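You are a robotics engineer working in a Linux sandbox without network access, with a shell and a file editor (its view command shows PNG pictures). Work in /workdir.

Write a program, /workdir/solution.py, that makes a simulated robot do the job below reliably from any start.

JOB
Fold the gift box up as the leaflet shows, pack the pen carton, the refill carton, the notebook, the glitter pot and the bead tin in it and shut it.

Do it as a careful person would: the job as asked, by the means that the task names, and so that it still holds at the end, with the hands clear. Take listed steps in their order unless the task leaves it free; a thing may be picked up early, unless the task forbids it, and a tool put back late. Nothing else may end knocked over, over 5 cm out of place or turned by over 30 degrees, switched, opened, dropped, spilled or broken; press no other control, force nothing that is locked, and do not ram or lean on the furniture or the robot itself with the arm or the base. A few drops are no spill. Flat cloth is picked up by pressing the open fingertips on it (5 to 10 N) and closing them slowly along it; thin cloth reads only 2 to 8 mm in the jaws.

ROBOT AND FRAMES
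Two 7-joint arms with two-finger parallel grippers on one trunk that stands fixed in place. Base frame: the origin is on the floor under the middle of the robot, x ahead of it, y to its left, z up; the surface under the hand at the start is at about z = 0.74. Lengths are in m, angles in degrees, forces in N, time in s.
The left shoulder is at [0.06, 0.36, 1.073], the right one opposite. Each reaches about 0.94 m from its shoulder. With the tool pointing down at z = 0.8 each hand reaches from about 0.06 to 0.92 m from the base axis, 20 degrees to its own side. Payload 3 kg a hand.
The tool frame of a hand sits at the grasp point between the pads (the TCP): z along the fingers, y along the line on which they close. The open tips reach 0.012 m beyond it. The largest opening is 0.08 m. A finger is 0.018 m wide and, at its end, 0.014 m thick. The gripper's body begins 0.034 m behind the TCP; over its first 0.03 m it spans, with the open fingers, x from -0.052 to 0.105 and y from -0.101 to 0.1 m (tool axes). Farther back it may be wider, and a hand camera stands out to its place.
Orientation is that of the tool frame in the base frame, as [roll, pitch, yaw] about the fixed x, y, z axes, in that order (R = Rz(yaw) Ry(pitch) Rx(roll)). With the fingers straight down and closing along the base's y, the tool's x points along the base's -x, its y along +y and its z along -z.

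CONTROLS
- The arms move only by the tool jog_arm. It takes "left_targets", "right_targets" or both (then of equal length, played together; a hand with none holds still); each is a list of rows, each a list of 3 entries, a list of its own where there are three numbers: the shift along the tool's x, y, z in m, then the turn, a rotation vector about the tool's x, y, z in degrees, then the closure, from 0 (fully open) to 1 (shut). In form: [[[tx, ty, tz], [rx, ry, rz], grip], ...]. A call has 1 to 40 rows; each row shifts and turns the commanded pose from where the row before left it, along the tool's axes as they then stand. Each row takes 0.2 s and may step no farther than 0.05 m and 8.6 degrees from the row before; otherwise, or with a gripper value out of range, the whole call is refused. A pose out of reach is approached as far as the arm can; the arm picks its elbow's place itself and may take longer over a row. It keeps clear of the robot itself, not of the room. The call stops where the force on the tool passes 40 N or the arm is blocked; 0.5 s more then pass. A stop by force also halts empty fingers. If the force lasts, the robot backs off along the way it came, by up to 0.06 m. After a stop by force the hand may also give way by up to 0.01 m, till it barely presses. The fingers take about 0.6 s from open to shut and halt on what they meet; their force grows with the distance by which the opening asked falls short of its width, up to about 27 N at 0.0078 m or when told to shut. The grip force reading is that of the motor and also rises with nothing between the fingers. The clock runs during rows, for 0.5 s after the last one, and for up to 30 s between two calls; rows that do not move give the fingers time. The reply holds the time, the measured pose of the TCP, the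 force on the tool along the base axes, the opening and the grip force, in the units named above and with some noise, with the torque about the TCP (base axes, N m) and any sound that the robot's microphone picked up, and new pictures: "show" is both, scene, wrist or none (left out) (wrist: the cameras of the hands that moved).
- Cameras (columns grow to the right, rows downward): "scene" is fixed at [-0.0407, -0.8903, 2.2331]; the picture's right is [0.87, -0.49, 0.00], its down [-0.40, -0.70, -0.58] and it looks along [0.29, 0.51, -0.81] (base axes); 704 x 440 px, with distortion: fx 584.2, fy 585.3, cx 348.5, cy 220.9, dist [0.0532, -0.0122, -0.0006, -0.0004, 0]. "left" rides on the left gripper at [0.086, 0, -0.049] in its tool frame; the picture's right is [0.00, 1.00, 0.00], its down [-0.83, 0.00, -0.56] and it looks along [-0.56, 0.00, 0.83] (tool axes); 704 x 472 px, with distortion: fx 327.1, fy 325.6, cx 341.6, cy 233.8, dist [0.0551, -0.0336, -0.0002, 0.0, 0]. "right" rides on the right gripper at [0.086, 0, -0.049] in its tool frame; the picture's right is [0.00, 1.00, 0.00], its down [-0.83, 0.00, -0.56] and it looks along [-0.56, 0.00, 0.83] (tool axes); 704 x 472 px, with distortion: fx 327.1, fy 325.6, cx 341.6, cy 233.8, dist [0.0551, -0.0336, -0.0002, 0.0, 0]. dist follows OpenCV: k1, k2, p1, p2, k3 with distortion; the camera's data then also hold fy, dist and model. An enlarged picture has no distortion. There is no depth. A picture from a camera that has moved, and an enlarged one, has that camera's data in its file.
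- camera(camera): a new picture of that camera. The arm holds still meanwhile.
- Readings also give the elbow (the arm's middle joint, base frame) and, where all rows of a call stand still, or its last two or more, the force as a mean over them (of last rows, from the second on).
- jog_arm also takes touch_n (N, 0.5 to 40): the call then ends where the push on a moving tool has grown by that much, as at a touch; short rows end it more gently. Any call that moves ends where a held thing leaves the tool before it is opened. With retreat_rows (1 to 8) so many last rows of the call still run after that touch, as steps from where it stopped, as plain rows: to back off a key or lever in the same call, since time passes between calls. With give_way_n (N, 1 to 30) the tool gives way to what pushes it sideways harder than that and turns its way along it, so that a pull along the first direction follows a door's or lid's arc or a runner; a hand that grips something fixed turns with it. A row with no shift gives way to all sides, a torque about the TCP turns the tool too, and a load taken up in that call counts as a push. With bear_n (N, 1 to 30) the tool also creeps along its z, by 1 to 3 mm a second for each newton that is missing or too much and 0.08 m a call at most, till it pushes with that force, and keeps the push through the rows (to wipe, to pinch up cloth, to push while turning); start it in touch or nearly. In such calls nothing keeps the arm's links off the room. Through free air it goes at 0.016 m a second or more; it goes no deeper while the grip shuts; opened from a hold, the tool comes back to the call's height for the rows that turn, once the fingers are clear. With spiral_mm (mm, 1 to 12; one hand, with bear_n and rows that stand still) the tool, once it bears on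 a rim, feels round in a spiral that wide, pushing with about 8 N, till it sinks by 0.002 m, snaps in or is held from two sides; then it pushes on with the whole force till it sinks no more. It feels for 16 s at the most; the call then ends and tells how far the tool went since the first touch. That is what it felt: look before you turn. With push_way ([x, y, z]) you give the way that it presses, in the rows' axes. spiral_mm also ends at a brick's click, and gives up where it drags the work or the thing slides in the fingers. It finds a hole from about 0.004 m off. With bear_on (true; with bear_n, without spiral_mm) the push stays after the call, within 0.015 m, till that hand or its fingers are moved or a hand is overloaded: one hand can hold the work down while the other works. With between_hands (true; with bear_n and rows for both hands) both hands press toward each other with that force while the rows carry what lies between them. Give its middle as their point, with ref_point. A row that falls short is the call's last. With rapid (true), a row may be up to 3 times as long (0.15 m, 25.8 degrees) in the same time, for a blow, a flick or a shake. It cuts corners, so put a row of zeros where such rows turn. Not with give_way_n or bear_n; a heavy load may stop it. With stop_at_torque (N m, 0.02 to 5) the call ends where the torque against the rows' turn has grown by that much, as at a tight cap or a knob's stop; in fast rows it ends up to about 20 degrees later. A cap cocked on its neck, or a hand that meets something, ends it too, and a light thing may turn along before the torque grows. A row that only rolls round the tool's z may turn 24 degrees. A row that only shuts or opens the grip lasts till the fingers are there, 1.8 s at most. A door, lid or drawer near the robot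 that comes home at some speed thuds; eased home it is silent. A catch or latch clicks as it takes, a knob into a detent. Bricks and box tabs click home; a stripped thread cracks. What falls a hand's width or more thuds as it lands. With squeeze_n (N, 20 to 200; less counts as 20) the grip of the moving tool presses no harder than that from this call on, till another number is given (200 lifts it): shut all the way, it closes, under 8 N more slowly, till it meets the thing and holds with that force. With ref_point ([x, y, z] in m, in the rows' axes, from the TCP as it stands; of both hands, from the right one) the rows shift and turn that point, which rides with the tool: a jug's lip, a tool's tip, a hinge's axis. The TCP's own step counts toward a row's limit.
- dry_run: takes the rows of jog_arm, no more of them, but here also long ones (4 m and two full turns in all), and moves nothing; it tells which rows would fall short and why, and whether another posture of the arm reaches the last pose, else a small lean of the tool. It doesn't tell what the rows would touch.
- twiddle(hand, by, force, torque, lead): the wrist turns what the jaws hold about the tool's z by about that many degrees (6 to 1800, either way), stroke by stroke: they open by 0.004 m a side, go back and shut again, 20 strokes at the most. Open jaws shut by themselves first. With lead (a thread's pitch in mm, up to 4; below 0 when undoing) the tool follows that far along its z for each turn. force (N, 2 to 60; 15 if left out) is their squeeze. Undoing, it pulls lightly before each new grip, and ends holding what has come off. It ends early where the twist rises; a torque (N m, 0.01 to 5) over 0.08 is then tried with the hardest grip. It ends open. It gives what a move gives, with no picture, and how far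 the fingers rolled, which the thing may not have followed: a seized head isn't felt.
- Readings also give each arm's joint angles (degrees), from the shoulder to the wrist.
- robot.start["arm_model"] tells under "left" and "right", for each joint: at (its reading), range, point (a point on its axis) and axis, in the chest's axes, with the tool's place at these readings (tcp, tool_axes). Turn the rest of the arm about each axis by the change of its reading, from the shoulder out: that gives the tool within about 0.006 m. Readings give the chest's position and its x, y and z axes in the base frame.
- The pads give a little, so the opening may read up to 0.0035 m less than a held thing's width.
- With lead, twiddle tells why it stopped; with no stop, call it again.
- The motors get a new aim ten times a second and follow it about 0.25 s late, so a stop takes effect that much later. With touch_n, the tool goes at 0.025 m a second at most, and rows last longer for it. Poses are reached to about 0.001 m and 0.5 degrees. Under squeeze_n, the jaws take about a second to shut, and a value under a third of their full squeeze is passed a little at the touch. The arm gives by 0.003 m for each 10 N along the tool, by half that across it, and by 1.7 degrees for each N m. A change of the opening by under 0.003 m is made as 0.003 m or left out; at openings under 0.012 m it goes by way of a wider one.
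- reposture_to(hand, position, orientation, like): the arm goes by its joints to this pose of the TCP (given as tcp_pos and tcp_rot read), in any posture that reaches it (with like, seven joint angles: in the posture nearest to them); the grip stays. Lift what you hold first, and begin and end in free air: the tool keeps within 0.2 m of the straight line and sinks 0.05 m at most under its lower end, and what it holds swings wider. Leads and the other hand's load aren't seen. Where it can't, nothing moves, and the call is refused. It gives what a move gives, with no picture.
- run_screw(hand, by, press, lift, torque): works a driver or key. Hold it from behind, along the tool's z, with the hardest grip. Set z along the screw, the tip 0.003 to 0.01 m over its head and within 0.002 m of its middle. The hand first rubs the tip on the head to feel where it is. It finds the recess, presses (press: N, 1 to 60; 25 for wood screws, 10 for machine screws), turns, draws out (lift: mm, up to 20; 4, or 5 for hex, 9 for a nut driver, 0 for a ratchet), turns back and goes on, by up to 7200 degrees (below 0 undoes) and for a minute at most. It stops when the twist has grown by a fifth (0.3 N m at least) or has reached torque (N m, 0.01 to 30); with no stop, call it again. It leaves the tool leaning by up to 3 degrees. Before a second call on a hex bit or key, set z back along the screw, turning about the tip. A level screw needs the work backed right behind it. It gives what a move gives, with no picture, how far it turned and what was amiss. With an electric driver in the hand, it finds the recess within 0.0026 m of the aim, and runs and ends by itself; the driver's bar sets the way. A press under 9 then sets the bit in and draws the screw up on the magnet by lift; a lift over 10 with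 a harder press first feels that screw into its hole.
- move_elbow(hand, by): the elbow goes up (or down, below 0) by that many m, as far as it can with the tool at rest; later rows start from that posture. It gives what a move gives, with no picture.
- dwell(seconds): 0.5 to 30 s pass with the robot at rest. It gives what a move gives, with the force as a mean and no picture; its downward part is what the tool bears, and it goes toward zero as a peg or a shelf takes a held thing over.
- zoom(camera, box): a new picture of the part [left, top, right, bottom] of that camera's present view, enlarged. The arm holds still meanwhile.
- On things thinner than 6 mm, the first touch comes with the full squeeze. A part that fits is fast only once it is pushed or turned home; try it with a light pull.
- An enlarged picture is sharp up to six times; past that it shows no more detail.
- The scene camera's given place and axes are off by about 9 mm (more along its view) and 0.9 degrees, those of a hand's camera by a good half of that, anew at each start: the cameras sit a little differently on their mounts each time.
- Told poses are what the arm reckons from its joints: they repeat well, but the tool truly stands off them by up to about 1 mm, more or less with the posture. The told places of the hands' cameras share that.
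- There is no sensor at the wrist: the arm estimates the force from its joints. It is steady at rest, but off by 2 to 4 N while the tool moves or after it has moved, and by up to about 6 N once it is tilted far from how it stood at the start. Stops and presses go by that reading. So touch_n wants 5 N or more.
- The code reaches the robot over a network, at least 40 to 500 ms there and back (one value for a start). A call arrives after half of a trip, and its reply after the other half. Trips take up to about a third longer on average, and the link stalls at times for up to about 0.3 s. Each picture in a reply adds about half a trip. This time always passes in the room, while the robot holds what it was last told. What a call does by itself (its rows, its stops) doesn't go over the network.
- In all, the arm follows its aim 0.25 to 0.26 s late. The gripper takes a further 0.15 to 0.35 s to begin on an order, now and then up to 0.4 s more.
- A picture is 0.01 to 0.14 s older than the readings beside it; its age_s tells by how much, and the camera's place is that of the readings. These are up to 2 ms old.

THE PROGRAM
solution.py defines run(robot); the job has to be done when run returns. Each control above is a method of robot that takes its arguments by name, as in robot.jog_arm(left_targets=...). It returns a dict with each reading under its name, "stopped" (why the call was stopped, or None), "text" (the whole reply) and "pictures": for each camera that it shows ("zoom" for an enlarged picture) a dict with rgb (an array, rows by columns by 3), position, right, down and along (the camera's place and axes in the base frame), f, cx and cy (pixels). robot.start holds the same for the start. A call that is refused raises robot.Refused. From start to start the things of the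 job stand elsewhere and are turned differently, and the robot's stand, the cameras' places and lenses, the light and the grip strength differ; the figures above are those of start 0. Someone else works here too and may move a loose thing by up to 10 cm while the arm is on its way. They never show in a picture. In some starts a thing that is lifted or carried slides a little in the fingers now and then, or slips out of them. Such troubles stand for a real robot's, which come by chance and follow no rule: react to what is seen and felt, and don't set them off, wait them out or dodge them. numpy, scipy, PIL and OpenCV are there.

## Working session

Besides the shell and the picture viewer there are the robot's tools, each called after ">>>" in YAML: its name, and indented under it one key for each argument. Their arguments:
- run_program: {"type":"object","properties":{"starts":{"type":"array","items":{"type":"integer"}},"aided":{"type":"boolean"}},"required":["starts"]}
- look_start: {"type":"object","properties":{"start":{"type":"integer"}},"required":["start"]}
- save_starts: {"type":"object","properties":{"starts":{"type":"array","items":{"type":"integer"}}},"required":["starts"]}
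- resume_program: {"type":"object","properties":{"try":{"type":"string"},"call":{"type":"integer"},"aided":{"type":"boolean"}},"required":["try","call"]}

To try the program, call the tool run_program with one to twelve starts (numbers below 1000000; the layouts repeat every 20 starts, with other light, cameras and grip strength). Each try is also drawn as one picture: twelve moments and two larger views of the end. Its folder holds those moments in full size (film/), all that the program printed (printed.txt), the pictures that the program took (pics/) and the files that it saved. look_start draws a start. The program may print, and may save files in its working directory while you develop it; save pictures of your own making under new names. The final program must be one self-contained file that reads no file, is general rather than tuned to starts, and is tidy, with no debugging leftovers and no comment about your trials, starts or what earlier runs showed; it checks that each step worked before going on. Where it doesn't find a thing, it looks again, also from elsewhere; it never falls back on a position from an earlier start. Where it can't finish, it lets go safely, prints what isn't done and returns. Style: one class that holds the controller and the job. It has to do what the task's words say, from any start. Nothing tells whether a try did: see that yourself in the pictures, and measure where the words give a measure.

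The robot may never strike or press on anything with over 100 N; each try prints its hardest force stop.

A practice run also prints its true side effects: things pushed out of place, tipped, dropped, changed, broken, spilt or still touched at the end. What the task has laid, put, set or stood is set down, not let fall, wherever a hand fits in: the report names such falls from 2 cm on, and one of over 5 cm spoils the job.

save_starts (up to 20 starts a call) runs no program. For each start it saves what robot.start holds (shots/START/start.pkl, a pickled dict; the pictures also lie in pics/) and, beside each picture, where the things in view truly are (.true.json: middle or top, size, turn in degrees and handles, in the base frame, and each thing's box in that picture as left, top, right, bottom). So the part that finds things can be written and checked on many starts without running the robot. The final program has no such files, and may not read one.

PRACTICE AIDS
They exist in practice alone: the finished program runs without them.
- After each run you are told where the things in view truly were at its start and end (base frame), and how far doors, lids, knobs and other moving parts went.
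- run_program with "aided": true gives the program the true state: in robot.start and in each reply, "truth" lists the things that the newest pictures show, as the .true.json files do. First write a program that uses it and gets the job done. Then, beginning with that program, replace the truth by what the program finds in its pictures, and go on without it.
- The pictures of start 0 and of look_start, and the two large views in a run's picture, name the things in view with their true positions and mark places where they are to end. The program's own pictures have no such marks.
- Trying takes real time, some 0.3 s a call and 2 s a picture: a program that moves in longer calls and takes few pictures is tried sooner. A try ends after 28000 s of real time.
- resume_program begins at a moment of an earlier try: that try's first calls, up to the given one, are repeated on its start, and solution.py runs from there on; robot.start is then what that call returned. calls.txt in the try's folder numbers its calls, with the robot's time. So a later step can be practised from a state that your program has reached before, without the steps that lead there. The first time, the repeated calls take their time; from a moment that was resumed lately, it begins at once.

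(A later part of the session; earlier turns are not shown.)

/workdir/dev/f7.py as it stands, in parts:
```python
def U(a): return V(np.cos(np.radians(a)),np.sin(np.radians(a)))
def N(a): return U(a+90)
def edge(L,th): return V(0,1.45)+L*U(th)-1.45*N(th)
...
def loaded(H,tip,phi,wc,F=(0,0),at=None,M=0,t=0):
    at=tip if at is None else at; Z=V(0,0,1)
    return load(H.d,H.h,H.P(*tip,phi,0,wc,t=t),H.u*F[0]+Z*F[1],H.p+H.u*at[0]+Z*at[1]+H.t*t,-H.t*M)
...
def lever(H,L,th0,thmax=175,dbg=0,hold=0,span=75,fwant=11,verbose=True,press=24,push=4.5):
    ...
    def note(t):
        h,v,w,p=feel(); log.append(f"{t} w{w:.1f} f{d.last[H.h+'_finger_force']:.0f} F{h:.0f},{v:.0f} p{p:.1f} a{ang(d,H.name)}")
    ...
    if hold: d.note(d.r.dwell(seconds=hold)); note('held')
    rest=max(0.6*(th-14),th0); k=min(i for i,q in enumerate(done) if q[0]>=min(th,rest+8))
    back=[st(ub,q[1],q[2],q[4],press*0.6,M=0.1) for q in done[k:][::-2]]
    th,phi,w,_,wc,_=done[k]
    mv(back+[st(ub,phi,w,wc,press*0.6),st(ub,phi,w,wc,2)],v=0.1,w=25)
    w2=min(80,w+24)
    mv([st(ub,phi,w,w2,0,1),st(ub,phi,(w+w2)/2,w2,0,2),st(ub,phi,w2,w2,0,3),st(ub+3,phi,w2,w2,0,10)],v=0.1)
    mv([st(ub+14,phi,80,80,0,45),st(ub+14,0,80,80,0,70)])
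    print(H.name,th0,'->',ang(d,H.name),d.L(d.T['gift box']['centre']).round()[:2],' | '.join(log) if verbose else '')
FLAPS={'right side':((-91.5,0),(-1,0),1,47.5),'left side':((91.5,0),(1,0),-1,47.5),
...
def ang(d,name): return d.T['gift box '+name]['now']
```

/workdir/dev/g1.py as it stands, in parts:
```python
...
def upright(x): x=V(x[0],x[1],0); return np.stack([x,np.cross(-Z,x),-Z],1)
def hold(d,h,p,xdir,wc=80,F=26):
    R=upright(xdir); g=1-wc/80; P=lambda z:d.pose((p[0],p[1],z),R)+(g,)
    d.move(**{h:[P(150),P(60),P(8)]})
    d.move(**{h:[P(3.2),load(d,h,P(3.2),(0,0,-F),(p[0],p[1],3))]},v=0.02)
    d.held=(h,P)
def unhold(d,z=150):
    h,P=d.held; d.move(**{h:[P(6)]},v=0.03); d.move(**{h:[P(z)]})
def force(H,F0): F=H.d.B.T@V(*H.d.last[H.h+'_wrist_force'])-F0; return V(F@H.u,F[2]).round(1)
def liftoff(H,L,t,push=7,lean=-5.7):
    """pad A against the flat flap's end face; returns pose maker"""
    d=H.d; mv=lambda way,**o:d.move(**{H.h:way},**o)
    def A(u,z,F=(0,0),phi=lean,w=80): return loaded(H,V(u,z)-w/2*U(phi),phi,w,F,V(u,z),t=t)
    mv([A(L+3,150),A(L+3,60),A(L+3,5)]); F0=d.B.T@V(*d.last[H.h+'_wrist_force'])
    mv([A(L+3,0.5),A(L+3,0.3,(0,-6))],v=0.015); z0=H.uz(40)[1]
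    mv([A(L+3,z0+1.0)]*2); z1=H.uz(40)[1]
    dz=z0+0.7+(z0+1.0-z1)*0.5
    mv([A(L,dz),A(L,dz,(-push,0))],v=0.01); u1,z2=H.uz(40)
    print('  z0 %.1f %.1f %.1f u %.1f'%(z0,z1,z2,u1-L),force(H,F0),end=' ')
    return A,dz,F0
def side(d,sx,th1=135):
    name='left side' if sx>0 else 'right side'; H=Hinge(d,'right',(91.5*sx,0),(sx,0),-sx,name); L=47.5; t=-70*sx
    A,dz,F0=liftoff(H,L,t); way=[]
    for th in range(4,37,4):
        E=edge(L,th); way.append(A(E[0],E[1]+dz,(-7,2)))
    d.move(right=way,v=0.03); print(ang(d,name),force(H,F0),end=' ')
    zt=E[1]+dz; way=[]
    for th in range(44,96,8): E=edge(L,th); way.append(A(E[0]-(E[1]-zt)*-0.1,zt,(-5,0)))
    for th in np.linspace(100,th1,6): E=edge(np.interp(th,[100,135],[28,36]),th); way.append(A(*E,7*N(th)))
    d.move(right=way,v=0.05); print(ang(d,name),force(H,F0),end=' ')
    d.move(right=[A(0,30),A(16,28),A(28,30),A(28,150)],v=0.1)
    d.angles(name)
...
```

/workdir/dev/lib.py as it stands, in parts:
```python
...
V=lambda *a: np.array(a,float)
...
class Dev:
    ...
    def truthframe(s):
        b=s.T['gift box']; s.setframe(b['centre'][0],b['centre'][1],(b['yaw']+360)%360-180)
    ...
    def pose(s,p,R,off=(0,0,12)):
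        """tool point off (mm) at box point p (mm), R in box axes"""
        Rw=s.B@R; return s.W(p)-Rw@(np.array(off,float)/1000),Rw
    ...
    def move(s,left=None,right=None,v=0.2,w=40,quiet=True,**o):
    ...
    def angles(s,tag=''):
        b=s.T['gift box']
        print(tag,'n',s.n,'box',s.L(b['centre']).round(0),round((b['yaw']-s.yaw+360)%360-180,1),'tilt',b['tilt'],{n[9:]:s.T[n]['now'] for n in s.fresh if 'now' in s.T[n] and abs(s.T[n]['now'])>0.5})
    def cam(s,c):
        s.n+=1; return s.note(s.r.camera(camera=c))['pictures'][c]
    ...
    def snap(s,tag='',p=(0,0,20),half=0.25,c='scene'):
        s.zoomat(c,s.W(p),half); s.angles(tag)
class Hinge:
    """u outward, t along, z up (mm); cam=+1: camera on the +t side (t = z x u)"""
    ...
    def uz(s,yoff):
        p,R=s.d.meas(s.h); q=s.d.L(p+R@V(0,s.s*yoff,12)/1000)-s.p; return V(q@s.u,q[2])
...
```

View /workdir/start0/pics/000_scene.png

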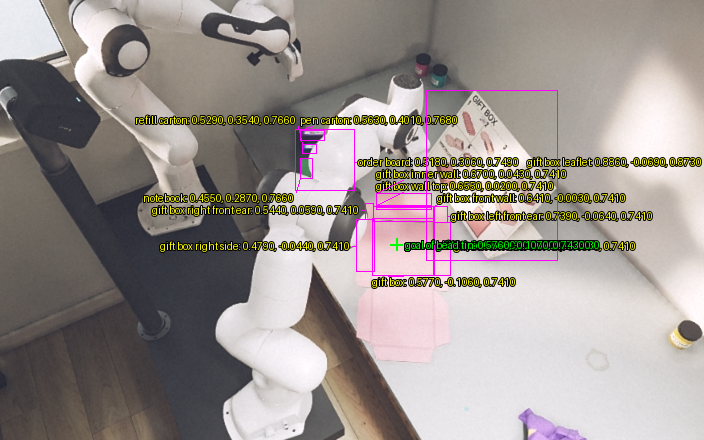

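```bash
cd /workdir; python - <<'EOF'
s=open('dev/g1.py').read()
a=s.index('def liftoff'); b=s.index('def side')
s=s[:a]+'''def liftoff(H,L,t,push=9,lean=-2.6):
    """pad A against the flat flap's end face; returns pose maker"""
    d=H.d; mv=lambda way,**o:d.move(**{H.h:way},**o)
    def A(u,z,F=(0,0),phi=lean,w=80): return loaded(H,V(u,z)-w/2*U(phi),phi,w,F,V(u,z),t=t)
    mv([A(L+2.5,150),A(L+2.5,60),A(L+2.5,5)]); F0=d.B.T@V(*d.last[H.h+'_wrist_force'])
    mv([A(L+2.5,0.5),A(L+2.5,0.3,(0,-6))],v=0.015); z0=H.uz(40)[1]; zb=H.uz(-40)[1]
    dz=z0+0.2
    mv([A(L+2.5,dz)]*2); z1=H.uz(40)[1]
    mv([A(L,dz),A(L,dz,(-push,0))],v=0.01); u1,z2=H.uz(40)
    print('  z0 %.1f B %.1f | %.1f %.1f u %.1f'%(z0,zb,z1,z2,u1-L),force(H,F0),end=' ')
    return A,dz,F0
'''+s[b:]
s=s.replace("way.append(A(E[0],E[1]+dz,(-7,2)))","way.append(A(E[0],E[1]+dz,-9*U(th)+2.2*N(th)))")
open('dev/g1.py','w').write(s)
EOF
cat dev/f7.py dev/g1.py - <<'EOF' | sh dev/mk.sh
def run(robot):
    d=Dev(robot); d.cam('scene')
    d.move(right=[d.pose((0,-120,220),upright((0,-1)))])
    for sx in(-1,1):
        hold(d,'left',(-25*sx,60),(0,1)); side(d,sx); unhold(d,60)
    d.snap('end')
EOF
```

```text
(no output)
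```

>>> run_program:
  starts: [8,10,3]
  aided: true

```text
start 8: the program ran to its end; ended at 49 s after 25 calls; force stops 0; side effects: none; picture: runs/037_start8/film.png
truly, at the start (base frame, m): gift box middle [0.529, -0.111, 0.741], turned 164.0 degrees; pen carton middle [0.477, 0.421, 0.768], turned -24.0 degrees; gift box inside top [0.529, -0.113, 0.743], turned 164.0 degrees; refill carton middle [0.446, 0.372, 0.766], turned -22.0 degrees; notebook middle [0.376, 0.3, 0.766], turned -18.0 degrees; glitter pot middle [0.472, 0.288, 0.767], turned -22.0 degrees; bead tin middle [0.443, 0.219, 0.767], turned -22.0 degrees; order board middle [0.437, 0.324, 0.749], turned -22.0 degrees; gift box front wall middle [0.563, 0.005, 0.741], turned to -0.0 degrees (shut 90.0, open 0.0); gift box wall top middle [0.571, 0.031, 0.741], turned to -0.0 degrees (shut 90.0, open 0.0); gift box inner wall middle [0.579, 0.057, 0.741], turned to 0.0 degrees (shut 90.0, open 0.0); gift box left front ear middle [0.675, -0.026, 0.741], turned to -0.0 degrees (shut 90.0, open 0.0); gift box right front ear middle [0.453, 0.039, 0.741], turned to -0.0 degrees (shut 90.0, open 0.0); gift box leaflet middle [0.829, -0.057, 0.873], turned -102.0 degrees; gift box left side middle [0.64, -0.144, 0.741], turned to 0.0 degrees (shut 90.0, open 0.0); gift box right side middle [0.418, -0.078, 0.741], turned to 0.0 degrees (shut 90.0, open 0.0)
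truly, at the end (base frame, m): gift box middle [0.528, -0.111, 0.741], turned 163.0 degrees; pen carton middle [0.477, 0.421, 0.768], turned -24.0 degrees; gift box inside top [0.528, -0.113, 0.743], turned 163.0 degrees; refill carton middle [0.446, 0.372, 0.766], turned -22.0 degrees; notebook middle [0.376, 0.3, 0.766], turned -18.0 degrees; glitter pot middle [0.472, 0.288, 0.767], turned -22.0 degrees; bead tin middle [0.443, 0.219, 0.767], turned -22.0 degrees; gift box front wall middle [0.563, 0.005, 0.742], turned to 0.0 degrees (shut 90.0, open 0.0); gift box wall top middle [0.57, 0.031, 0.742], turned to -0.0 degrees (shut 90.0, open 0.0); gift box right side middle [0.417, -0.078, 0.742], turned to 0.0 degrees (shut 90.0, open 0.0); gift box right front ear middle [0.452, 0.039, 0.742], turned to 0.0 degrees (shut 90.0, open 0.0); gift box inner wall middle [0.578, 0.057, 0.742], turned to -0.0 degrees (shut 90.0, open 0.0); gift box left side middle [0.639, -0.144, 0.742], turned to 0.0 degrees (shut 90.0, open 0.0); gift box left front ear middle [0.674, -0.027, 0.742], turned to 0.0 degrees (shut 90.0, open 0.0); gift box left back ear middle [0.604, -0.259, 0.742], turned to 0.0 degrees (shut 90.0, open 0.0); gift box back wall middle [0.493, -0.227, 0.741], turned to -0.0 degrees (shut 90.0, open 0.0)
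truly, parts that move: gift box front wall turns from 90 (shut) to 0 (open) degrees: -0 at the start, -0 to -0 on the way, 0 at the end; gift box wall top turns from 90 (shut) to 0 (open) degrees: -0 at the start, -0 to -0 on the way, -0 at the end; gift box inner wall turns from 90 (shut) to 0 (open) degrees: 0 at the start, 0 to 0 on the way, -0 at the end; gift box left front ear turns from 90 (shut) to 0 (open) degrees: -0 at the start, -0 to -0 on the way, 0 at the end; gift box right front ear turns from 90 (shut) to 0 (open) degrees: -0 at the start, -0 to -0 on the way, 0 at the end; gift box left side turns from 90 (shut) to 0 (open) degrees: 0 at the start, 0 to 0 on the way, 0 at the end; gift box right side turns from 90 (shut) to 0 (open) degrees: 0 at the start, 0 to 0 on the way, 0 at the end; gift box back wall turns from 90 (shut) to 0 (open) degrees: -0 at the start, -0 to -0 on the way, -0 at the end
  z0 1.0 B 4.5 | 1.2 0.9 u -0.3 [8.7 1.7] 0.0 [ 0.5 -0.7] 0.0 [0.  0.7] right side n 11 box [ 1. -1.  1.] 0.0 tilt 0 {}
  z0 1.0 B 4.4 | 1.2 0.9 u 0.2 [ 8.4 -0.2] 0.0 [-0.6 -1.7] 0.0 [-0.9 -0.3] left side n 22 box [-1. -0.  1.] -1.0 tilt 0 {}
end n 25 box [-1. -0.  1.] -1.0 tilt 0 {}

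start 10: the program ran to its end; ended at 58 s after 25 calls; force stops 0; side effects: none; picture: runs/037_start10/film.png
truly, at the start (base frame, m): gift box middle [0.576, -0.201, 0.741], turned 178.0 degrees; pen carton middle [0.607, 0.142, 0.768], turned -171.0 degrees; gift box inside top [0.576, -0.203, 0.743], turned 178.0 degrees; refill carton middle [0.606, 0.2, 0.766], turned -168.0 degrees; notebook middle [0.625, 0.298, 0.766], turned -165.0 degrees; glitter pot middle [0.539, 0.256, 0.767], turned -169.0 degrees; bead tin middle [0.524, 0.329, 0.767], turned -169.0 degrees; gift box left side middle [0.692, -0.205, 0.741], turned to 0.0 degrees (shut 90.0, open 0.0); gift box left front ear middle [0.696, -0.083, 0.741], turned to -0.0 degrees (shut 90.0, open 0.0); gift box front wall middle [0.581, -0.08, 0.741], turned to -0.0 degrees (shut 90.0, open 0.0); gift box wall top middle [0.582, -0.053, 0.741], turned to -0.0 degrees (shut 90.0, open 0.0); gift box inner wall middle [0.582, -0.026, 0.741], turned to 0.0 degrees (shut 90.0, open 0.0); gift box leaflet middle [0.902, -0.201, 0.873], turned -90.0 degrees; gift box left back ear middle [0.688, -0.325, 0.741], turned to 0.0 degrees (shut 90.0, open 0.0); gift box back wall middle [0.572, -0.322, 0.741], turned to -0.0 degrees (shut 90.0, open 0.0); order board middle [0.587, 0.245, 0.749], turned -169.0 degrees
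truly, at the end (base frame, m): gift box middle [0.574, -0.202, 0.741], turned 178.0 degrees; pen carton middle [0.607, 0.142, 0.768], turned -171.0 degrees; gift box inside top [0.574, -0.203, 0.743], turned 178.0 degrees; refill carton middle [0.606, 0.2, 0.766], turned -168.0 degrees; notebook middle [0.625, 0.298, 0.766], turned -165.0 degrees; glitter pot middle [0.539, 0.256, 0.767], turned -169.0 degrees; bead tin middle [0.524, 0.329, 0.767], turned -169.0 degrees; gift box front wall middle [0.58, -0.081, 0.742], turned to 0.0 degrees (shut 90.0, open 0.0); gift box wall top middle [0.581, -0.054, 0.742], turned to -0.0 degrees (shut 90.0, open 0.0); gift box right side middle [0.459, -0.197, 0.742], turned to 0.0 degrees (shut 90.0, open 0.0); gift box right front ear middle [0.464, -0.074, 0.742], turned to 0.0 degrees (shut 90.0, open 0.0); gift box inner wall middle [0.582, -0.027, 0.742], turned to -0.0 degrees (shut 90.0, open 0.0); gift box left side middle [0.69, -0.206, 0.742], turned to 0.0 degrees (shut 90.0, open 0.0); gift box left front ear middle [0.695, -0.084, 0.742], turned to 0.0 degrees (shut 90.0, open 0.0); gift box left back ear middle [0.685, -0.327, 0.742], turned to 0.0 degrees (shut 90.0, open 0.0); gift box back wall middle [0.569, -0.322, 0.741], turned to -0.0 degrees (shut 90.0, open 0.0)
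truly, parts that move: gift box left side turns from 90 (shut) to 0 (open) degrees: 0 at the start, 0 to 0.2 on the way, 0 at the end; gift box left front ear turns from 90 (shut) to 0 (open) degrees: -0 at the start, -0 to -0 on the way, 0 at the end; gift box front wall turns from 90 (shut) to 0 (open) degrees: -0 at the start, -0 to -0 on the way, 0 at the end; gift box wall top turns from 90 (shut) to 0 (open) degrees: -0 at the start, -0 to -0 on the way, -0 at the end; gift box inner wall turns from 90 (shut) to 0 (open) degrees: 0 at the start, 0 to 0 on the way, -0 at the end; gift box left back ear turns from 90 (shut) to 0 (open) degrees: 0 at the start, 0 to 0 on the way, 0 at the end; gift box back wall turns from 90 (shut) to 0 (open) degrees: -0 at the start, -0 to -0 on the way, -0 at the end; gift box right back ear turns from 90 (shut) to 0 (open) degrees: 0 at the start, 0 to 0 on the way, 0 at the end
  z0 0.9 B 4.1 | 1.0 1.3 u -0.6 [7.7 0.2] 0.0 [-0.1  0.4] 0.0 [ 2.1 -0.6] right side n 11 box [ 1. -1.  1.] 0.0 tilt 0 {}
  z0 0.9 B 4.1 | 1.1 1.3 u -0.1 [7.8 1.4] 0.0 [-0.9  0.4] 0.0 [-1.2  0.3] left side n 22 box [-2. -1.  1.] 0.0 tilt 0 {}
end n 25 box [-2. -1.  1.] 0.0 tilt 0 {}

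start 3: the program ran to its end; ended at 54 s after 25 calls; force stops 0; side effects: none; picture: runs/037_start3/film.png
truly, at the start (base frame, m): gift box middle [0.533, -0.169, 0.741], turned 174.0 degrees; pen carton middle [0.501, 0.206, 0.768], turned 99.0 degrees; gift box inside top [0.533, -0.171, 0.743], turned 174.0 degrees; refill carton middle [0.559, 0.207, 0.766], turned 102.0 degrees; notebook middle [0.657, 0.188, 0.766], turned 105.0 degrees; glitter pot middle [0.615, 0.275, 0.767], turned 101.0 degrees; bead tin middle [0.688, 0.289, 0.767], turned 101.0 degrees; order board middle [0.604, 0.227, 0.749], turned 101.0 degrees; gift box left side middle [0.648, -0.181, 0.741], turned to 0.0 degrees (shut 90.0, open 0.0); gift box leaflet middle [0.845, -0.171, 0.873], turned -92.0 degrees; gift box left front ear middle [0.66, -0.059, 0.741], turned to -0.0 degrees (shut 90.0, open 0.0); gift box left back ear middle [0.636, -0.3, 0.741], turned to 0.0 degrees (shut 90.0, open 0.0); gift box front wall middle [0.545, -0.049, 0.741], turned to -0.0 degrees (shut 90.0, open 0.0); gift box back wall middle [0.521, -0.29, 0.741], turned to -0.0 degrees (shut 90.0, open 0.0); gift box wall top middle [0.547, -0.022, 0.741], turned to -0.0 degrees (shut 90.0, open 0.0); gift box inner wall middle [0.55, 0.005, 0.741], turned to 0.0 degrees (shut 90.0, open 0.0)
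truly, at the end (base frame, m): gift box middle [0.531, -0.169, 0.741], turned 174.0 degrees; pen carton middle [0.501, 0.206, 0.768], turned 99.0 degrees; gift box inside top [0.531, -0.17, 0.743], turned 174.0 degrees; refill carton middle [0.559, 0.207, 0.766], turned 102.0 degrees; notebook middle [0.657, 0.188, 0.766], turned 105.0 degrees; glitter pot middle [0.615, 0.275, 0.767], turned 101.0 degrees; bead tin middle [0.688, 0.289, 0.767], turned 101.0 degrees; gift box front wall middle [0.544, -0.048, 0.742], turned to 0.0 degrees (shut 90.0, open 0.0); gift box wall top middle [0.546, -0.021, 0.742], turned to -0.0 degrees (shut 90.0, open 0.0); gift box right side middle [0.416, -0.157, 0.742], turned to 0.2 degrees (shut 90.0, open 0.0); gift box right front ear middle [0.429, -0.035, 0.742], turned to 0.0 degrees (shut 90.0, open 0.0); gift box inner wall middle [0.549, 0.006, 0.742], turned to -0.0 degrees (shut 90.0, open 0.0); gift box left side middle [0.646, -0.18, 0.742], turned to 0.2 degrees (shut 90.0, open 0.0); gift box left front ear middle [0.659, -0.058, 0.742], turned to 0.0 degrees (shut 90.0, open 0.0); gift box left back ear middle [0.634, -0.3, 0.742], turned to 0.0 degrees (shut 90.0, open 0.0); gift box back wall middle [0.519, -0.289, 0.742], turned to 0.0 degrees (shut 90.0, open 0.0)
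truly, parts that move: gift box left side turns from 90 (shut) to 0 (open) degrees: 0 at the start, 0 to 0.2 on the way, 0.2 at the end; gift box left front ear turns from 90 (shut) to 0 (open) degrees: -0 at the start, -0 to -0 on the way, 0 at the end; gift box left back ear turns from 90 (shut) to 0 (open) degrees: 0 at the start, 0 to 0 on the way, 0 at the end; gift box front wall turns from 90 (shut) to 0 (open) degrees: -0 at the start, -0 to -0 on the way, 0 at the end; gift box back wall turns from 90 (shut) to 0 (open) degrees: -0 at the start, -0 to 0.1 on the way, 0 at the end; gift box wall top turns from 90 (shut) to 0 (open) degrees: -0 at the start, -0 to -0 on the way, -0 at the end; gift box inner wall turns from 90 (shut) to 0 (open) degrees: 0 at the start, 0 to 0 on the way, -0 at the end; gift box right back ear turns from 90 (shut) to 0 (open) degrees: 0 at the start, 0 to 0 on the way, 0 at the end
  z0 1.0 B 4.6 | 0.8 1.6 u -0.7 [7.3 0.7] 0.2 [ 0.3 -0.4] 0.2 [-0.3 -0.4] right side n 11 box [0. 0. 1.] 1.0 tilt 0 {}
  z0 0.6 B 4.0 | 0.9 1.7 u 0.0 [7.1 2.1] 0.2 [ 1.1 -1.8] 0.2 [ 0.8 -0.2] left side n 22 box [-2. -0.  1.] 0.0 tilt 0 {}
end n 25 box [-2. -0.  1.] 0.0 tilt 0 {}
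```

```bash
cd /workdir; cat dev/f7.py dev/g1.py - <<'EOF' | sh dev/mk.sh
def run(robot):
    d=Dev(robot); d.cam('scene')
    d.move(right=[d.pose((0,-120,220),upright((0,-1)))])
    sx=-1
    hold(d,'left',(-25*sx,60),(0,1),F=30)
    name='right side'; H=Hinge(d,'right',(91.5*sx,0),(sx,0),-sx,name); L=47.5; t=-70*sx
    for push in (9,13,17):
        d.truthframe(); H=Hinge(d,'right',(91.5*sx,0),(sx,0),-sx,name)
        A,dz,F0=liftoff(H,L,t,push)
        print()
        for th in (0.7,1.4,2.1,3,4,6,9,14,20):
            E=edge(L,th); d.move(right=[A(E[0],E[1]+dz,-push*U(th)+2.2*N(th)*min(1,th/3))],v=0.03,show='scene')
            print(th,H.uz(40).round(1),force(H,F0),ang(d,name),end=' | ')
            if ang(d,name)<th-3: break
        print()
        d.move(right=[A(L+4,E[1]+2),A(L+4,40)],v=0.05)
        if ang(d,name)>1: break
EOF
```

```text
(no output)
```

>>> run_program:
  starts: [8]
  aided: true

```text
start 8: the program ran to its end; ended at 57 s after 44 calls; force stops 0; side effects: gift box is still touched; picture: runs/038_start8/film.png
truly, at the start (base frame, m): gift box middle [0.529, -0.111, 0.741], turned 164.0 degrees; pen carton middle [0.477, 0.421, 0.768], turned -24.0 degrees; gift box inside top [0.529, -0.113, 0.743], turned 164.0 degrees; refill carton middle [0.446, 0.372, 0.766], turned -22.0 degrees; notebook middle [0.376, 0.3, 0.766], turned -18.0 degrees; glitter pot middle [0.472, 0.288, 0.767], turned -22.0 degrees; bead tin middle [0.443, 0.219, 0.767], turned -22.0 degrees; order board middle [0.437, 0.324, 0.749], turned -22.0 degrees; gift box front wall middle [0.563, 0.005, 0.741], turned to -0.0 degrees (shut 90.0, open 0.0); gift box wall top middle [0.571, 0.031, 0.741], turned to -0.0 degrees (shut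 90.0, open 0.0); gift box inner wall middle [0.579, 0.057, 0.741], turned to 0.0 degrees (shut 90.0, open 0.0); gift box left front ear middle [0.675, -0.026, 0.741], turned to -0.0 degrees (shut 90.0, open 0.0); gift box right front ear middle [0.453, 0.039, 0.741], turned to -0.0 degrees (shut 90.0, open 0.0); gift box leaflet middle [0.829, -0.057, 0.873], turned -102.0 degrees; gift box left side middle [0.64, -0.144, 0.741], turned to 0.0 degrees (shut 90.0, open 0.0); gift box right side middle [0.418, -0.078, 0.741], turned to 0.0 degrees (shut 90.0, open 0.0)
truly, at the end (base frame, m): gift box middle [0.532, -0.112, 0.741], turned 165.0 degrees; pen carton middle [0.477, 0.421, 0.768], turned -24.0 degrees; refill carton middle [0.446, 0.372, 0.766], turned -22.0 degrees; notebook middle [0.376, 0.3, 0.766], turned -18.0 degrees; glitter pot middle [0.472, 0.288, 0.767], turned -22.0 degrees; bead tin middle [0.443, 0.219, 0.767], turned -22.0 degrees; gift box front wall middle [0.564, 0.005, 0.741], turned to 0.0 degrees (shut 90.0, open 0.0); gift box right back ear middle [0.389, -0.198, 0.742], turned to 0.1 degrees (shut 90.0, open 0.0); gift box right side middle [0.421, -0.082, 0.741], turned to 0.0 degrees (shut 90.0, open 0.0); gift box wall top middle [0.571, 0.031, 0.742], turned to -0.0 degrees (shut 90.0, open 0.0); gift box left side middle [0.644, -0.142, 0.741], turned to 0.0 degrees (shut 90.0, open 0.0); gift box left front ear middle [0.676, -0.024, 0.742], turned to 0.0 degrees (shut 90.0, open 0.0); gift box inner wall middle [0.578, 0.057, 0.742], turned to -0.0 degrees (shut 90.0, open 0.0); gift box back wall middle [0.501, -0.229, 0.741], turned to 0.0 degrees (shut 90.0, open 0.0); gift box right front ear middle [0.453, 0.036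, 0.742], turned to 0.0 degrees (shut 90.0, open 0.0); gift box right lid wing middle [0.368, -0.316, 0.742], turned to -0.0 degrees (shut 90.0, open 0.0)
truly, parts that move: gift box front wall turns from 90 (shut) to 0 (open) degrees: -0 at the start, -0 to -0 on the way, 0 at the end; gift box wall top turns from 90 (shut) to 0 (open) degrees: -0 at the start, -0 to -0 on the way, -0 at the end; gift box inner wall turns from 90 (shut) to 0 (open) degrees: 0 at the start, 0 to 0 on the way, -0 at the end; gift box left front ear turns from 90 (shut) to 0 (open) degrees: -0 at the start, -0 to -0 on the way, 0 at the end; gift box right front ear turns from 90 (shut) to 0 (open) degrees: -0 at the start, -0 to -0 on the way, 0 at the end; gift box left side turns from 90 (shut) to 0 (open) degrees: 0 at the start, 0 to 0 on the way, 0 at the end; gift box right side turns from 90 (shut) to 0 (open) degrees: 0 at the start, 0 to 11.3 on the way, 0 at the end; gift box back wall turns from 90 (shut) to 0 (open) degrees: -0 at the start, -0 to -0 on the way, 0 at the end
  z0 1.1 B 4.6 | 1.0 0.9 u -0.2 [7.9 2.4] 
0.7 [47.2  1. ] [7.4 0.6] 0.2 | 1.4 [47.   2.2] [8.1 0.2] 1.5 | 2.1 [46.9  2.2] [7.8 0.5] 1.5 | 3 [46.6  3.4] [ 7.5 -0.6] 2.7 | 4 [46.4  4.1] [ 7.5 -0.8] 3.7 | 6 [46.4  5.9] [ 7.1 -2. ] 5.7 | 9 [46.1  7.5] [ 6.7 -1.9] 7.5 | 14 [42.5 12.9] [ 0.2 -0.2] 0.0 | 
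  z0 1.0 B 4.2 | 1.0 1.2 u -0.8 [10.3  0.4] 
0.7 [46.4  1.2] [ 8.7 -2.2] 0.0 | 1.4 [46.1  2.1] [ 8.6 -2.9] 1.2 | 2.1 [46.  2.] [ 8.1 -3.2] 1.2 | 3 [45.7  2.9] [ 9.7 -3.9] 1.8 | 4 [45.6  3.3] [ 7.2 -4.2] 2.5 | 6 [45.5  4.7] [ 6.9 -4.6] 4.4 | 9 [44.9  7.5] [ 8.4 -5.8] 7.4 | 14 [44.5 10.6] [ 8.2 -5.8] 11.3 | 20 [40.  16.6] [-0.2 -2.5] 0.0 | 
  z0 0.7 B 3.9 | 0.8 0.7 u -0.8 [15.   2.9] 
0.7 [46.1  0.7] [13.9  0.4] 0.1 | 1.4 [45.8  1.4] [11.9 -1.6] 0.4 | 2.1 [45.5  1.6] [12.2 -2.1] 0.7 | 3 [45.4  1.6] [11.8 -2. ] 0.7 | 4 [45.1  2.9] [ 9.3 -1.6] 2.4 | 6 [45.   4.4] [ 8.9 -3. ] 4.0 | 9 [44.9  6.3] [ 9.4 -3.6] 6.4 | 14 [44.4  9. ] [10.8 -2.7] 10.0 |
```

```bash
cd /workdir; python - <<'EOF'
s=open('dev/g1.py').read()
a=s.index('def side'); b=s.index('def ear')
s=s[:a]+'''def side(d,sx,th1=135,dwell=0):
    name='left side' if sx>0 else 'right side'; L=47.5
    for k in range(4):
        d.cam('scene'); d.truthframe(); H=Hinge(d,'right',(91.5*sx,-68),(sx,0),-sx,name); th0=max(0,ang(d,name))
        if th0>20: break
        lever(H,L,th0,62,verbose=False); 
    def A(u,z,F=(0,0),phi=0,w=80): return loaded(H,V(u,z)-w/2*U(phi),phi,w,F,V(u,z))
    d.move(right=[A(L+5,80),A(L+5,8)]); way=[]
    for th in np.arange(th0,96,8):
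        E=edge(L,th); zt=np.interp(th,[25,60,90],[8,22,28]); way.append(A(E[0] if th<90 else 1.5,zt,-5*V(1,0)))
    for th in np.linspace(100,th1,6): E=edge(np.interp(th,[100,135],[28,36]),th); way.append(A(*E,7*N(th)))
    d.move(right=way,v=0.05,show='scene'); print(ang(d,name),end=' ')
    if dwell: d.note(d.r.dwell(seconds=dwell))
    d.move(right=[A(0,30),A(16,28),A(28,30),A(28,150)],v=0.1,show='scene')
    d.angles(name)
'''+s[b:]
open('dev/g1.py','w').write(s)
s=open('dev/f7.py').read()
s=s.replace("    print(H.name,th0,'->'","    d.cam('scene'); print(H.name,th0,'->'")
open('dev/f7.py','w').write(s)
EOF
cat dev/f7.py dev/g1.py - <<'EOF' | sh dev/mk.sh
def run(robot):
    d=Dev(robot); d.cam('scene')
    d.move(right=[d.pose((0,-120,220),upright((0,-1)))])
    for sx in(-1,1):
        hold(d,'left',(-25*sx,62),(0,1)); side(d,sx,dwell=20*(sx>0)); unhold(d,60)
    d.snap('end')
EOF
```

```text
(no output)
```

>>> run_program:
  starts: [8,3]
  aided: true

```text
start 8: the program ran to its end; ended at 191 s after 94 calls; force stops 1, the hardest at 40 N; side effects: none; picture: runs/039_start8/film.png
truly, at the start (base frame, m): gift box middle [0.529, -0.111, 0.741], turned 164.0 degrees; pen carton middle [0.477, 0.421, 0.768], turned -24.0 degrees; gift box inside top [0.529, -0.113, 0.743], turned 164.0 degrees; refill carton middle [0.446, 0.372, 0.766], turned -22.0 degrees; notebook middle [0.376, 0.3, 0.766], turned -18.0 degrees; glitter pot middle [0.472, 0.288, 0.767], turned -22.0 degrees; bead tin middle [0.443, 0.219, 0.767], turned -22.0 degrees; order board middle [0.437, 0.324, 0.749], turned -22.0 degrees; gift box front wall middle [0.563, 0.005, 0.741], turned to -0.0 degrees (shut 90.0, open 0.0); gift box wall top middle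 [0.571, 0.031, 0.741], turned to -0.0 degrees (shut 90.0, open 0.0); gift box inner wall middle [0.579, 0.057, 0.741], turned to 0.0 degrees (shut 90.0, open 0.0); gift box left front ear middle [0.675, -0.026, 0.741], turned to -0.0 degrees (shut 90.0, open 0.0); gift box right front ear middle [0.453, 0.039, 0.741], turned to -0.0 degrees (shut 90.0, open 0.0); gift box leaflet middle [0.829, -0.057, 0.873], turned -102.0 degrees; gift box left side middle [0.64, -0.144, 0.741], turned to 0.0 degrees (shut 90.0, open 0.0); gift box right side middle [0.418, -0.078, 0.741], turned to 0.0 degrees (shut 90.0, open 0.0)
truly, at the end (base frame, m): gift box middle [0.513, -0.102, 0.741], turned 161.0 degrees; pen carton middle [0.477, 0.421, 0.768], turned -24.0 degrees; gift box inside top [0.512, -0.104, 0.743], turned 161.0 degrees; refill carton middle [0.446, 0.372, 0.766], turned -22.0 degrees; notebook middle [0.376, 0.3, 0.766], turned -18.0 degrees; glitter pot middle [0.472, 0.288, 0.767], turned -22.0 degrees; bead tin middle [0.443, 0.219, 0.767], turned -22.0 degrees; gift box front wall middle [0.552, 0.012, 0.742], turned to 0.3 degrees (shut 90.0, open 0.0); gift box wall top middle [0.56, 0.038, 0.742], turned to -0.1 degrees (shut 90.0, open 0.0); gift box inner wall middle [0.569, 0.064, 0.742], turned to -0.0 degrees (shut 90.0, open 0.0); gift box left side middle [0.621, -0.138, 0.751], turned to 22.5 degrees (shut 90.0, open 0.0); gift box left front ear middle [0.66, -0.022, 0.751], turned to -0.0 degrees (shut 90.0, open 0.0); gift box right side middle [0.404, -0.065, 0.744], turned to 7.1 degrees (shut 90.0, open 0.0); gift box right front ear middle [0.443, 0.051, 0.745], turned to 0.2 degrees (shut 90.0, open 0.0); gift box left back ear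 middle [0.582, -0.252, 0.751], turned to 0.3 degrees (shut 90.0, open 0.0); gift box back wall middle [0.474, -0.217, 0.741], turned to -0.0 degrees (shut 90.0, open 0.0)
truly, parts that move: gift box front wall turns from 90 (shut) to 0 (open) degrees: -0 at the start, -0 to 0.3 on the way, 0.3 at the end; gift box wall top turns from 90 (shut) to 0 (open) degrees: -0 at the start, -0.1 to -0 on the way, -0.1 at the end; gift box inner wall turns from 90 (shut) to 0 (open) degrees: 0 at the start, 0 to 0 on the way, -0 at the end; gift box left front ear turns from 90 (shut) to 0 (open) degrees: -0 at the start, -0 to -0 on the way, -0 at the end; gift box right front ear turns from 90 (shut) to 0 (open) degrees: -0 at the start, -0 to 0.3 on the way, 0.2 at the end; gift box left side turns from 90 (shut) to 0 (open) degrees: 0 at the start, 0 to 22.5 on the way, 22.5 at the end; gift box right side turns from 90 (shut) to 0 (open) degrees: 0 at the start, 0 to 7.1 on the way, 7.1 at the end; gift box back wall turns from 90 (shut) to 0 (open) degrees: -0 at the start, -0 to 0.2 on the way, -0 at the end
  call 12 stopped in row 15 (left hand):  at 40 N 
  call 13 stopped in row 1 (right hand): the arm was blocked (forearm on the oth
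right side 0 -> 0.2 [7. 0.] 
right side 0.2 -> 0.2 [2. 1.] 
right side 0.2 -> 0.2 [4. 1.] 
right side 0.2 -> 7.0 [ 2. -0.] 
7.0 right side n 56 box [ 7. -1.  1.] 0.0 tilt 0 {'right side': 7.0}
left side 0.5 -> 4.2 [0. 0.] 
left side 4.2 -> 22.4 [-13.   1.] 
22.5 left side n 90 box [-25.   1.   1.] -1.0 tilt 0 {'left side': 22.5, 'right side': 7.1}
end n 93 box [-25.   1.   1.] -1.0 tilt 0 {'left side': 22.5, 'right side': 7.1}

start 3: the program ran to its end; ended at 234 s after 112 calls; force stops 0; side effects: none; picture: runs/039_start3/film.png
truly, at the start (base frame, m): gift box middle [0.533, -0.169, 0.741], turned 174.0 degrees; pen carton middle [0.501, 0.206, 0.768], turned 99.0 degrees; gift box inside top [0.533, -0.171, 0.743], turned 174.0 degrees; refill carton middle [0.559, 0.207, 0.766], turned 102.0 degrees; notebook middle [0.657, 0.188, 0.766], turned 105.0 degrees; glitter pot middle [0.615, 0.275, 0.767], turned 101.0 degrees; bead tin middle [0.688, 0.289, 0.767], turned 101.0 degrees; order board middle [0.604, 0.227, 0.749], turned 101.0 degrees; gift box left side middle [0.648, -0.181, 0.741], turned to 0.0 degrees (shut 90.0, open 0.0); gift box leaflet middle [0.845, -0.171, 0.873], turned -92.0 degrees; gift box left front ear middle [0.66, -0.059, 0.741], turned to -0.0 degrees (shut 90.0, open 0.0); gift box left back ear middle [0.636, -0.3, 0.741], turned to 0.0 degrees (shut 90.0, open 0.0); gift box front wall middle [0.545, -0.049, 0.741], turned to -0.0 degrees (shut 90.0, open 0.0); gift box back wall middle [0.521, -0.29, 0.741], turned to -0.0 degrees (shut 90.0, open 0.0); gift box wall top middle [0.547, -0.022, 0.741], turned to -0.0 degrees (shut 90.0, open 0.0); gift box inner wall middle [0.55, 0.005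, 0.741], turned to 0.0 degrees (shut 90.0, open 0.0)
truly, at the end (base frame, m): gift box middle [0.524, -0.162, 0.741], turned 171.0 degrees; pen carton middle [0.501, 0.206, 0.768], turned 99.0 degrees; gift box inside top [0.524, -0.163, 0.743], turned 171.0 degrees; refill carton middle [0.559, 0.207, 0.766], turned 102.0 degrees; notebook middle [0.657, 0.188, 0.766], turned 105.0 degrees; glitter pot middle [0.615, 0.275, 0.767], turned 101.0 degrees; bead tin middle [0.688, 0.289, 0.767], turned 101.0 degrees; gift box front wall middle [0.543, -0.042, 0.742], turned to 0.3 degrees (shut 90.0, open 0.0); gift box wall top middle [0.547, -0.015, 0.742], turned to -0.0 degrees (shut 90.0, open 0.0); gift box right side middle [0.411, -0.144, 0.748], turned to 16.7 degrees (shut 90.0, open 0.0); gift box right front ear middle [0.43, -0.023, 0.748], turned to 0.1 degrees (shut 90.0, open 0.0); gift box inner wall middle [0.551, 0.011, 0.742], turned to -0.0 degrees (shut 90.0, open 0.0); gift box left side middle [0.638, -0.179, 0.747], turned to 14.1 degrees (shut 90.0, open 0.0); gift box left back ear middle [0.619, -0.298, 0.747], turned to 0.3 degrees (shut 90.0, open 0.0); gift box left front ear middle [0.656, -0.058, 0.747], turned to 0.1 degrees (shut 90.0, open 0.0); gift box back wall middle [0.506, -0.281, 0.741], turned to -0.0 degrees (shut 90.0, open 0.0)
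truly, parts that move: gift box left side turns from 90 (shut) to 0 (open) degrees: 0 at the start, 0 to 14.8 on the way, 14.1 at the end; gift box left front ear turns from 90 (shut) to 0 (open) degrees: -0 at the start, -0 to 0.2 on the way, 0.1 at the end; gift box left back ear turns from 90 (shut) to 0 (open) degrees: 0 at the start, 0 to 0.3 on the way, 0.3 at the end; gift box front wall turns from 90 (shut) to 0 (open) degrees: -0 at the start, -0 to 0.4 on the way, 0.3 at the end; gift box back wall turns from 90 (shut) to 0 (open) degrees: -0 at the start, -0 to 0.3 on the way, -0 at the end; gift box wall top turns from 90 (shut) to 0 (open) degrees: -0 at the start, -0 to -0 on the way, -0 at the end; gift box inner wall turns from 90 (shut) to 0 (open) degrees: 0 at the start, 0 to 0 on the way, -0 at the end; gift box right back ear turns from 90 (shut) to 0 (open) degrees: 0 at the start, 0 to 0.4 on the way, 0.3 at the end
  call 11 stopped in row 14 (left hand): the arm was blocked (hand on something 
  call 12 stopped in row 1 (left hand): the arm was blocked (hand on something o
right side 0 -> 0.1 [5. 1.] 
right side 0.1 -> 0.2 [3. 0.] 
right side 0.2 -> 12.0 [ 4. -1.] 
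right side 12.0 -> 18.0 [14.  0.] 
18.0 right side n 54 box [15.  1.  1.] 0.0 tilt 0 {'right side': 18.0}
left side 0.4 -> 6.1 [-4. -0.] 
left side 6.1 -> 14.2 [-10.   2.] 
left side 14.2 -> 14.5 [-10.   1.] 
left side 14.5 -> 14.1 [-10.   3.] 
14.1 left side n 108 box [-12.   3.   1.] -2.0 tilt 0 {'right side': 16.7, 'left side': 14.1}
end n 111 box [-12.   3.   1.] -2.0 tilt 0 {'right side': 16.7, 'left side': 14.1}
```

View /workdir/runs/039_start8/film.png

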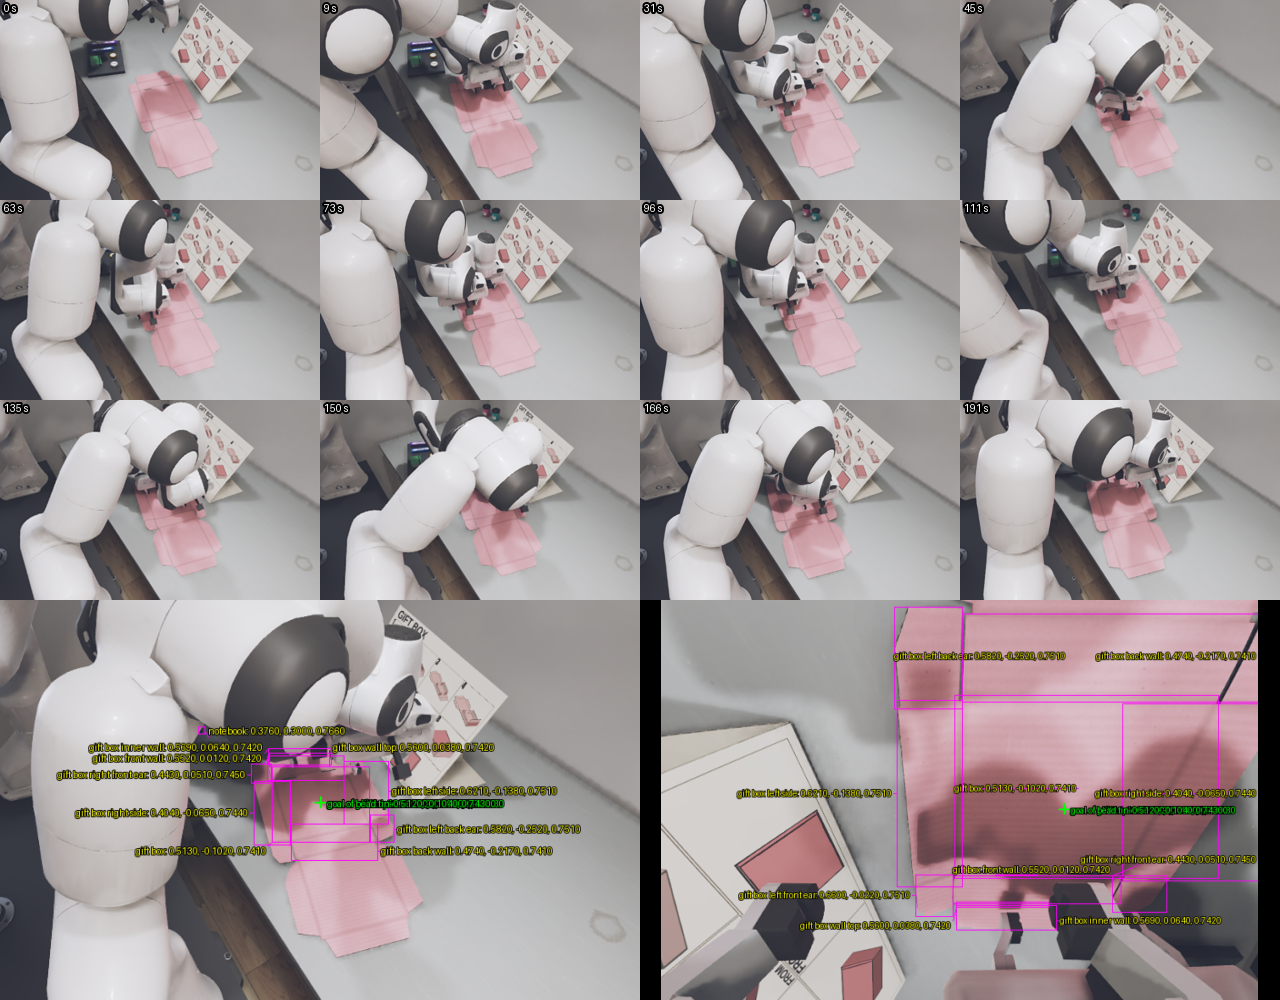

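```bash
cd /workdir; cat runs/039_start8/calls.txt | sed -n '1,24p;54,66p' | cut -c1-220; ls runs/039_start8 runs/039_start8/pics | head -30
```

```text
1 0.1 s camera
2 2.9 s jog_arm
3 7.5 s jog_arm
4 9.3 s jog_arm
5 9.5 s camera
6 12.0 s jog_arm
7 13.5 s jog_arm
8 15.3 s jog_arm
9 16.8 s jog_arm
10 17.9 s jog_arm
11 23.9 s jog_arm
12 27.4 s jog_arm
13 28.2 s jog_arm
14 29.6 s jog_arm
15 31.1 s jog_arm
16 31.2 s camera
17 31.5 s camera
18 32.8 s jog_arm
19 34.2 s jog_arm
20 36.1 s jog_arm
21 37.5 s jog_arm
22 38.6 s jog_arm
23 40.7 s jog_arm
24 44.9 s jog_arm
54 97.3 s jog_arm
55 101.5 s jog_arm
56 104.2 s jog_arm
57 105.9 s jog_arm
58 107.0 s jog_arm
59 109.2 s jog_arm
60 111.1 s jog_arm
61 111.3 s camera
62 113.8 s jog_arm
63 115.2 s jog_arm
64 117.1 s jog_arm
65 118.7 s jog_arm
66 119.8 s jog_arm
runs/039_start8:
calls.txt
film
film.png
pics
printed.txt
solution.py

runs/039_start8/pics:
000_left.json
000_left.png
000_right.json
000_right.png
000_scene.json
000_scene.png
001_scene.json
001_scene.png
006_scene.json
006_scene.png
020_scene.json
020_scene.png
021_scene.json
021_scene.png
034_scene.json
034_scene.png
035_scene.json
035_scene.png
049_scene.json
049_scene.png
050_scene.json
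```

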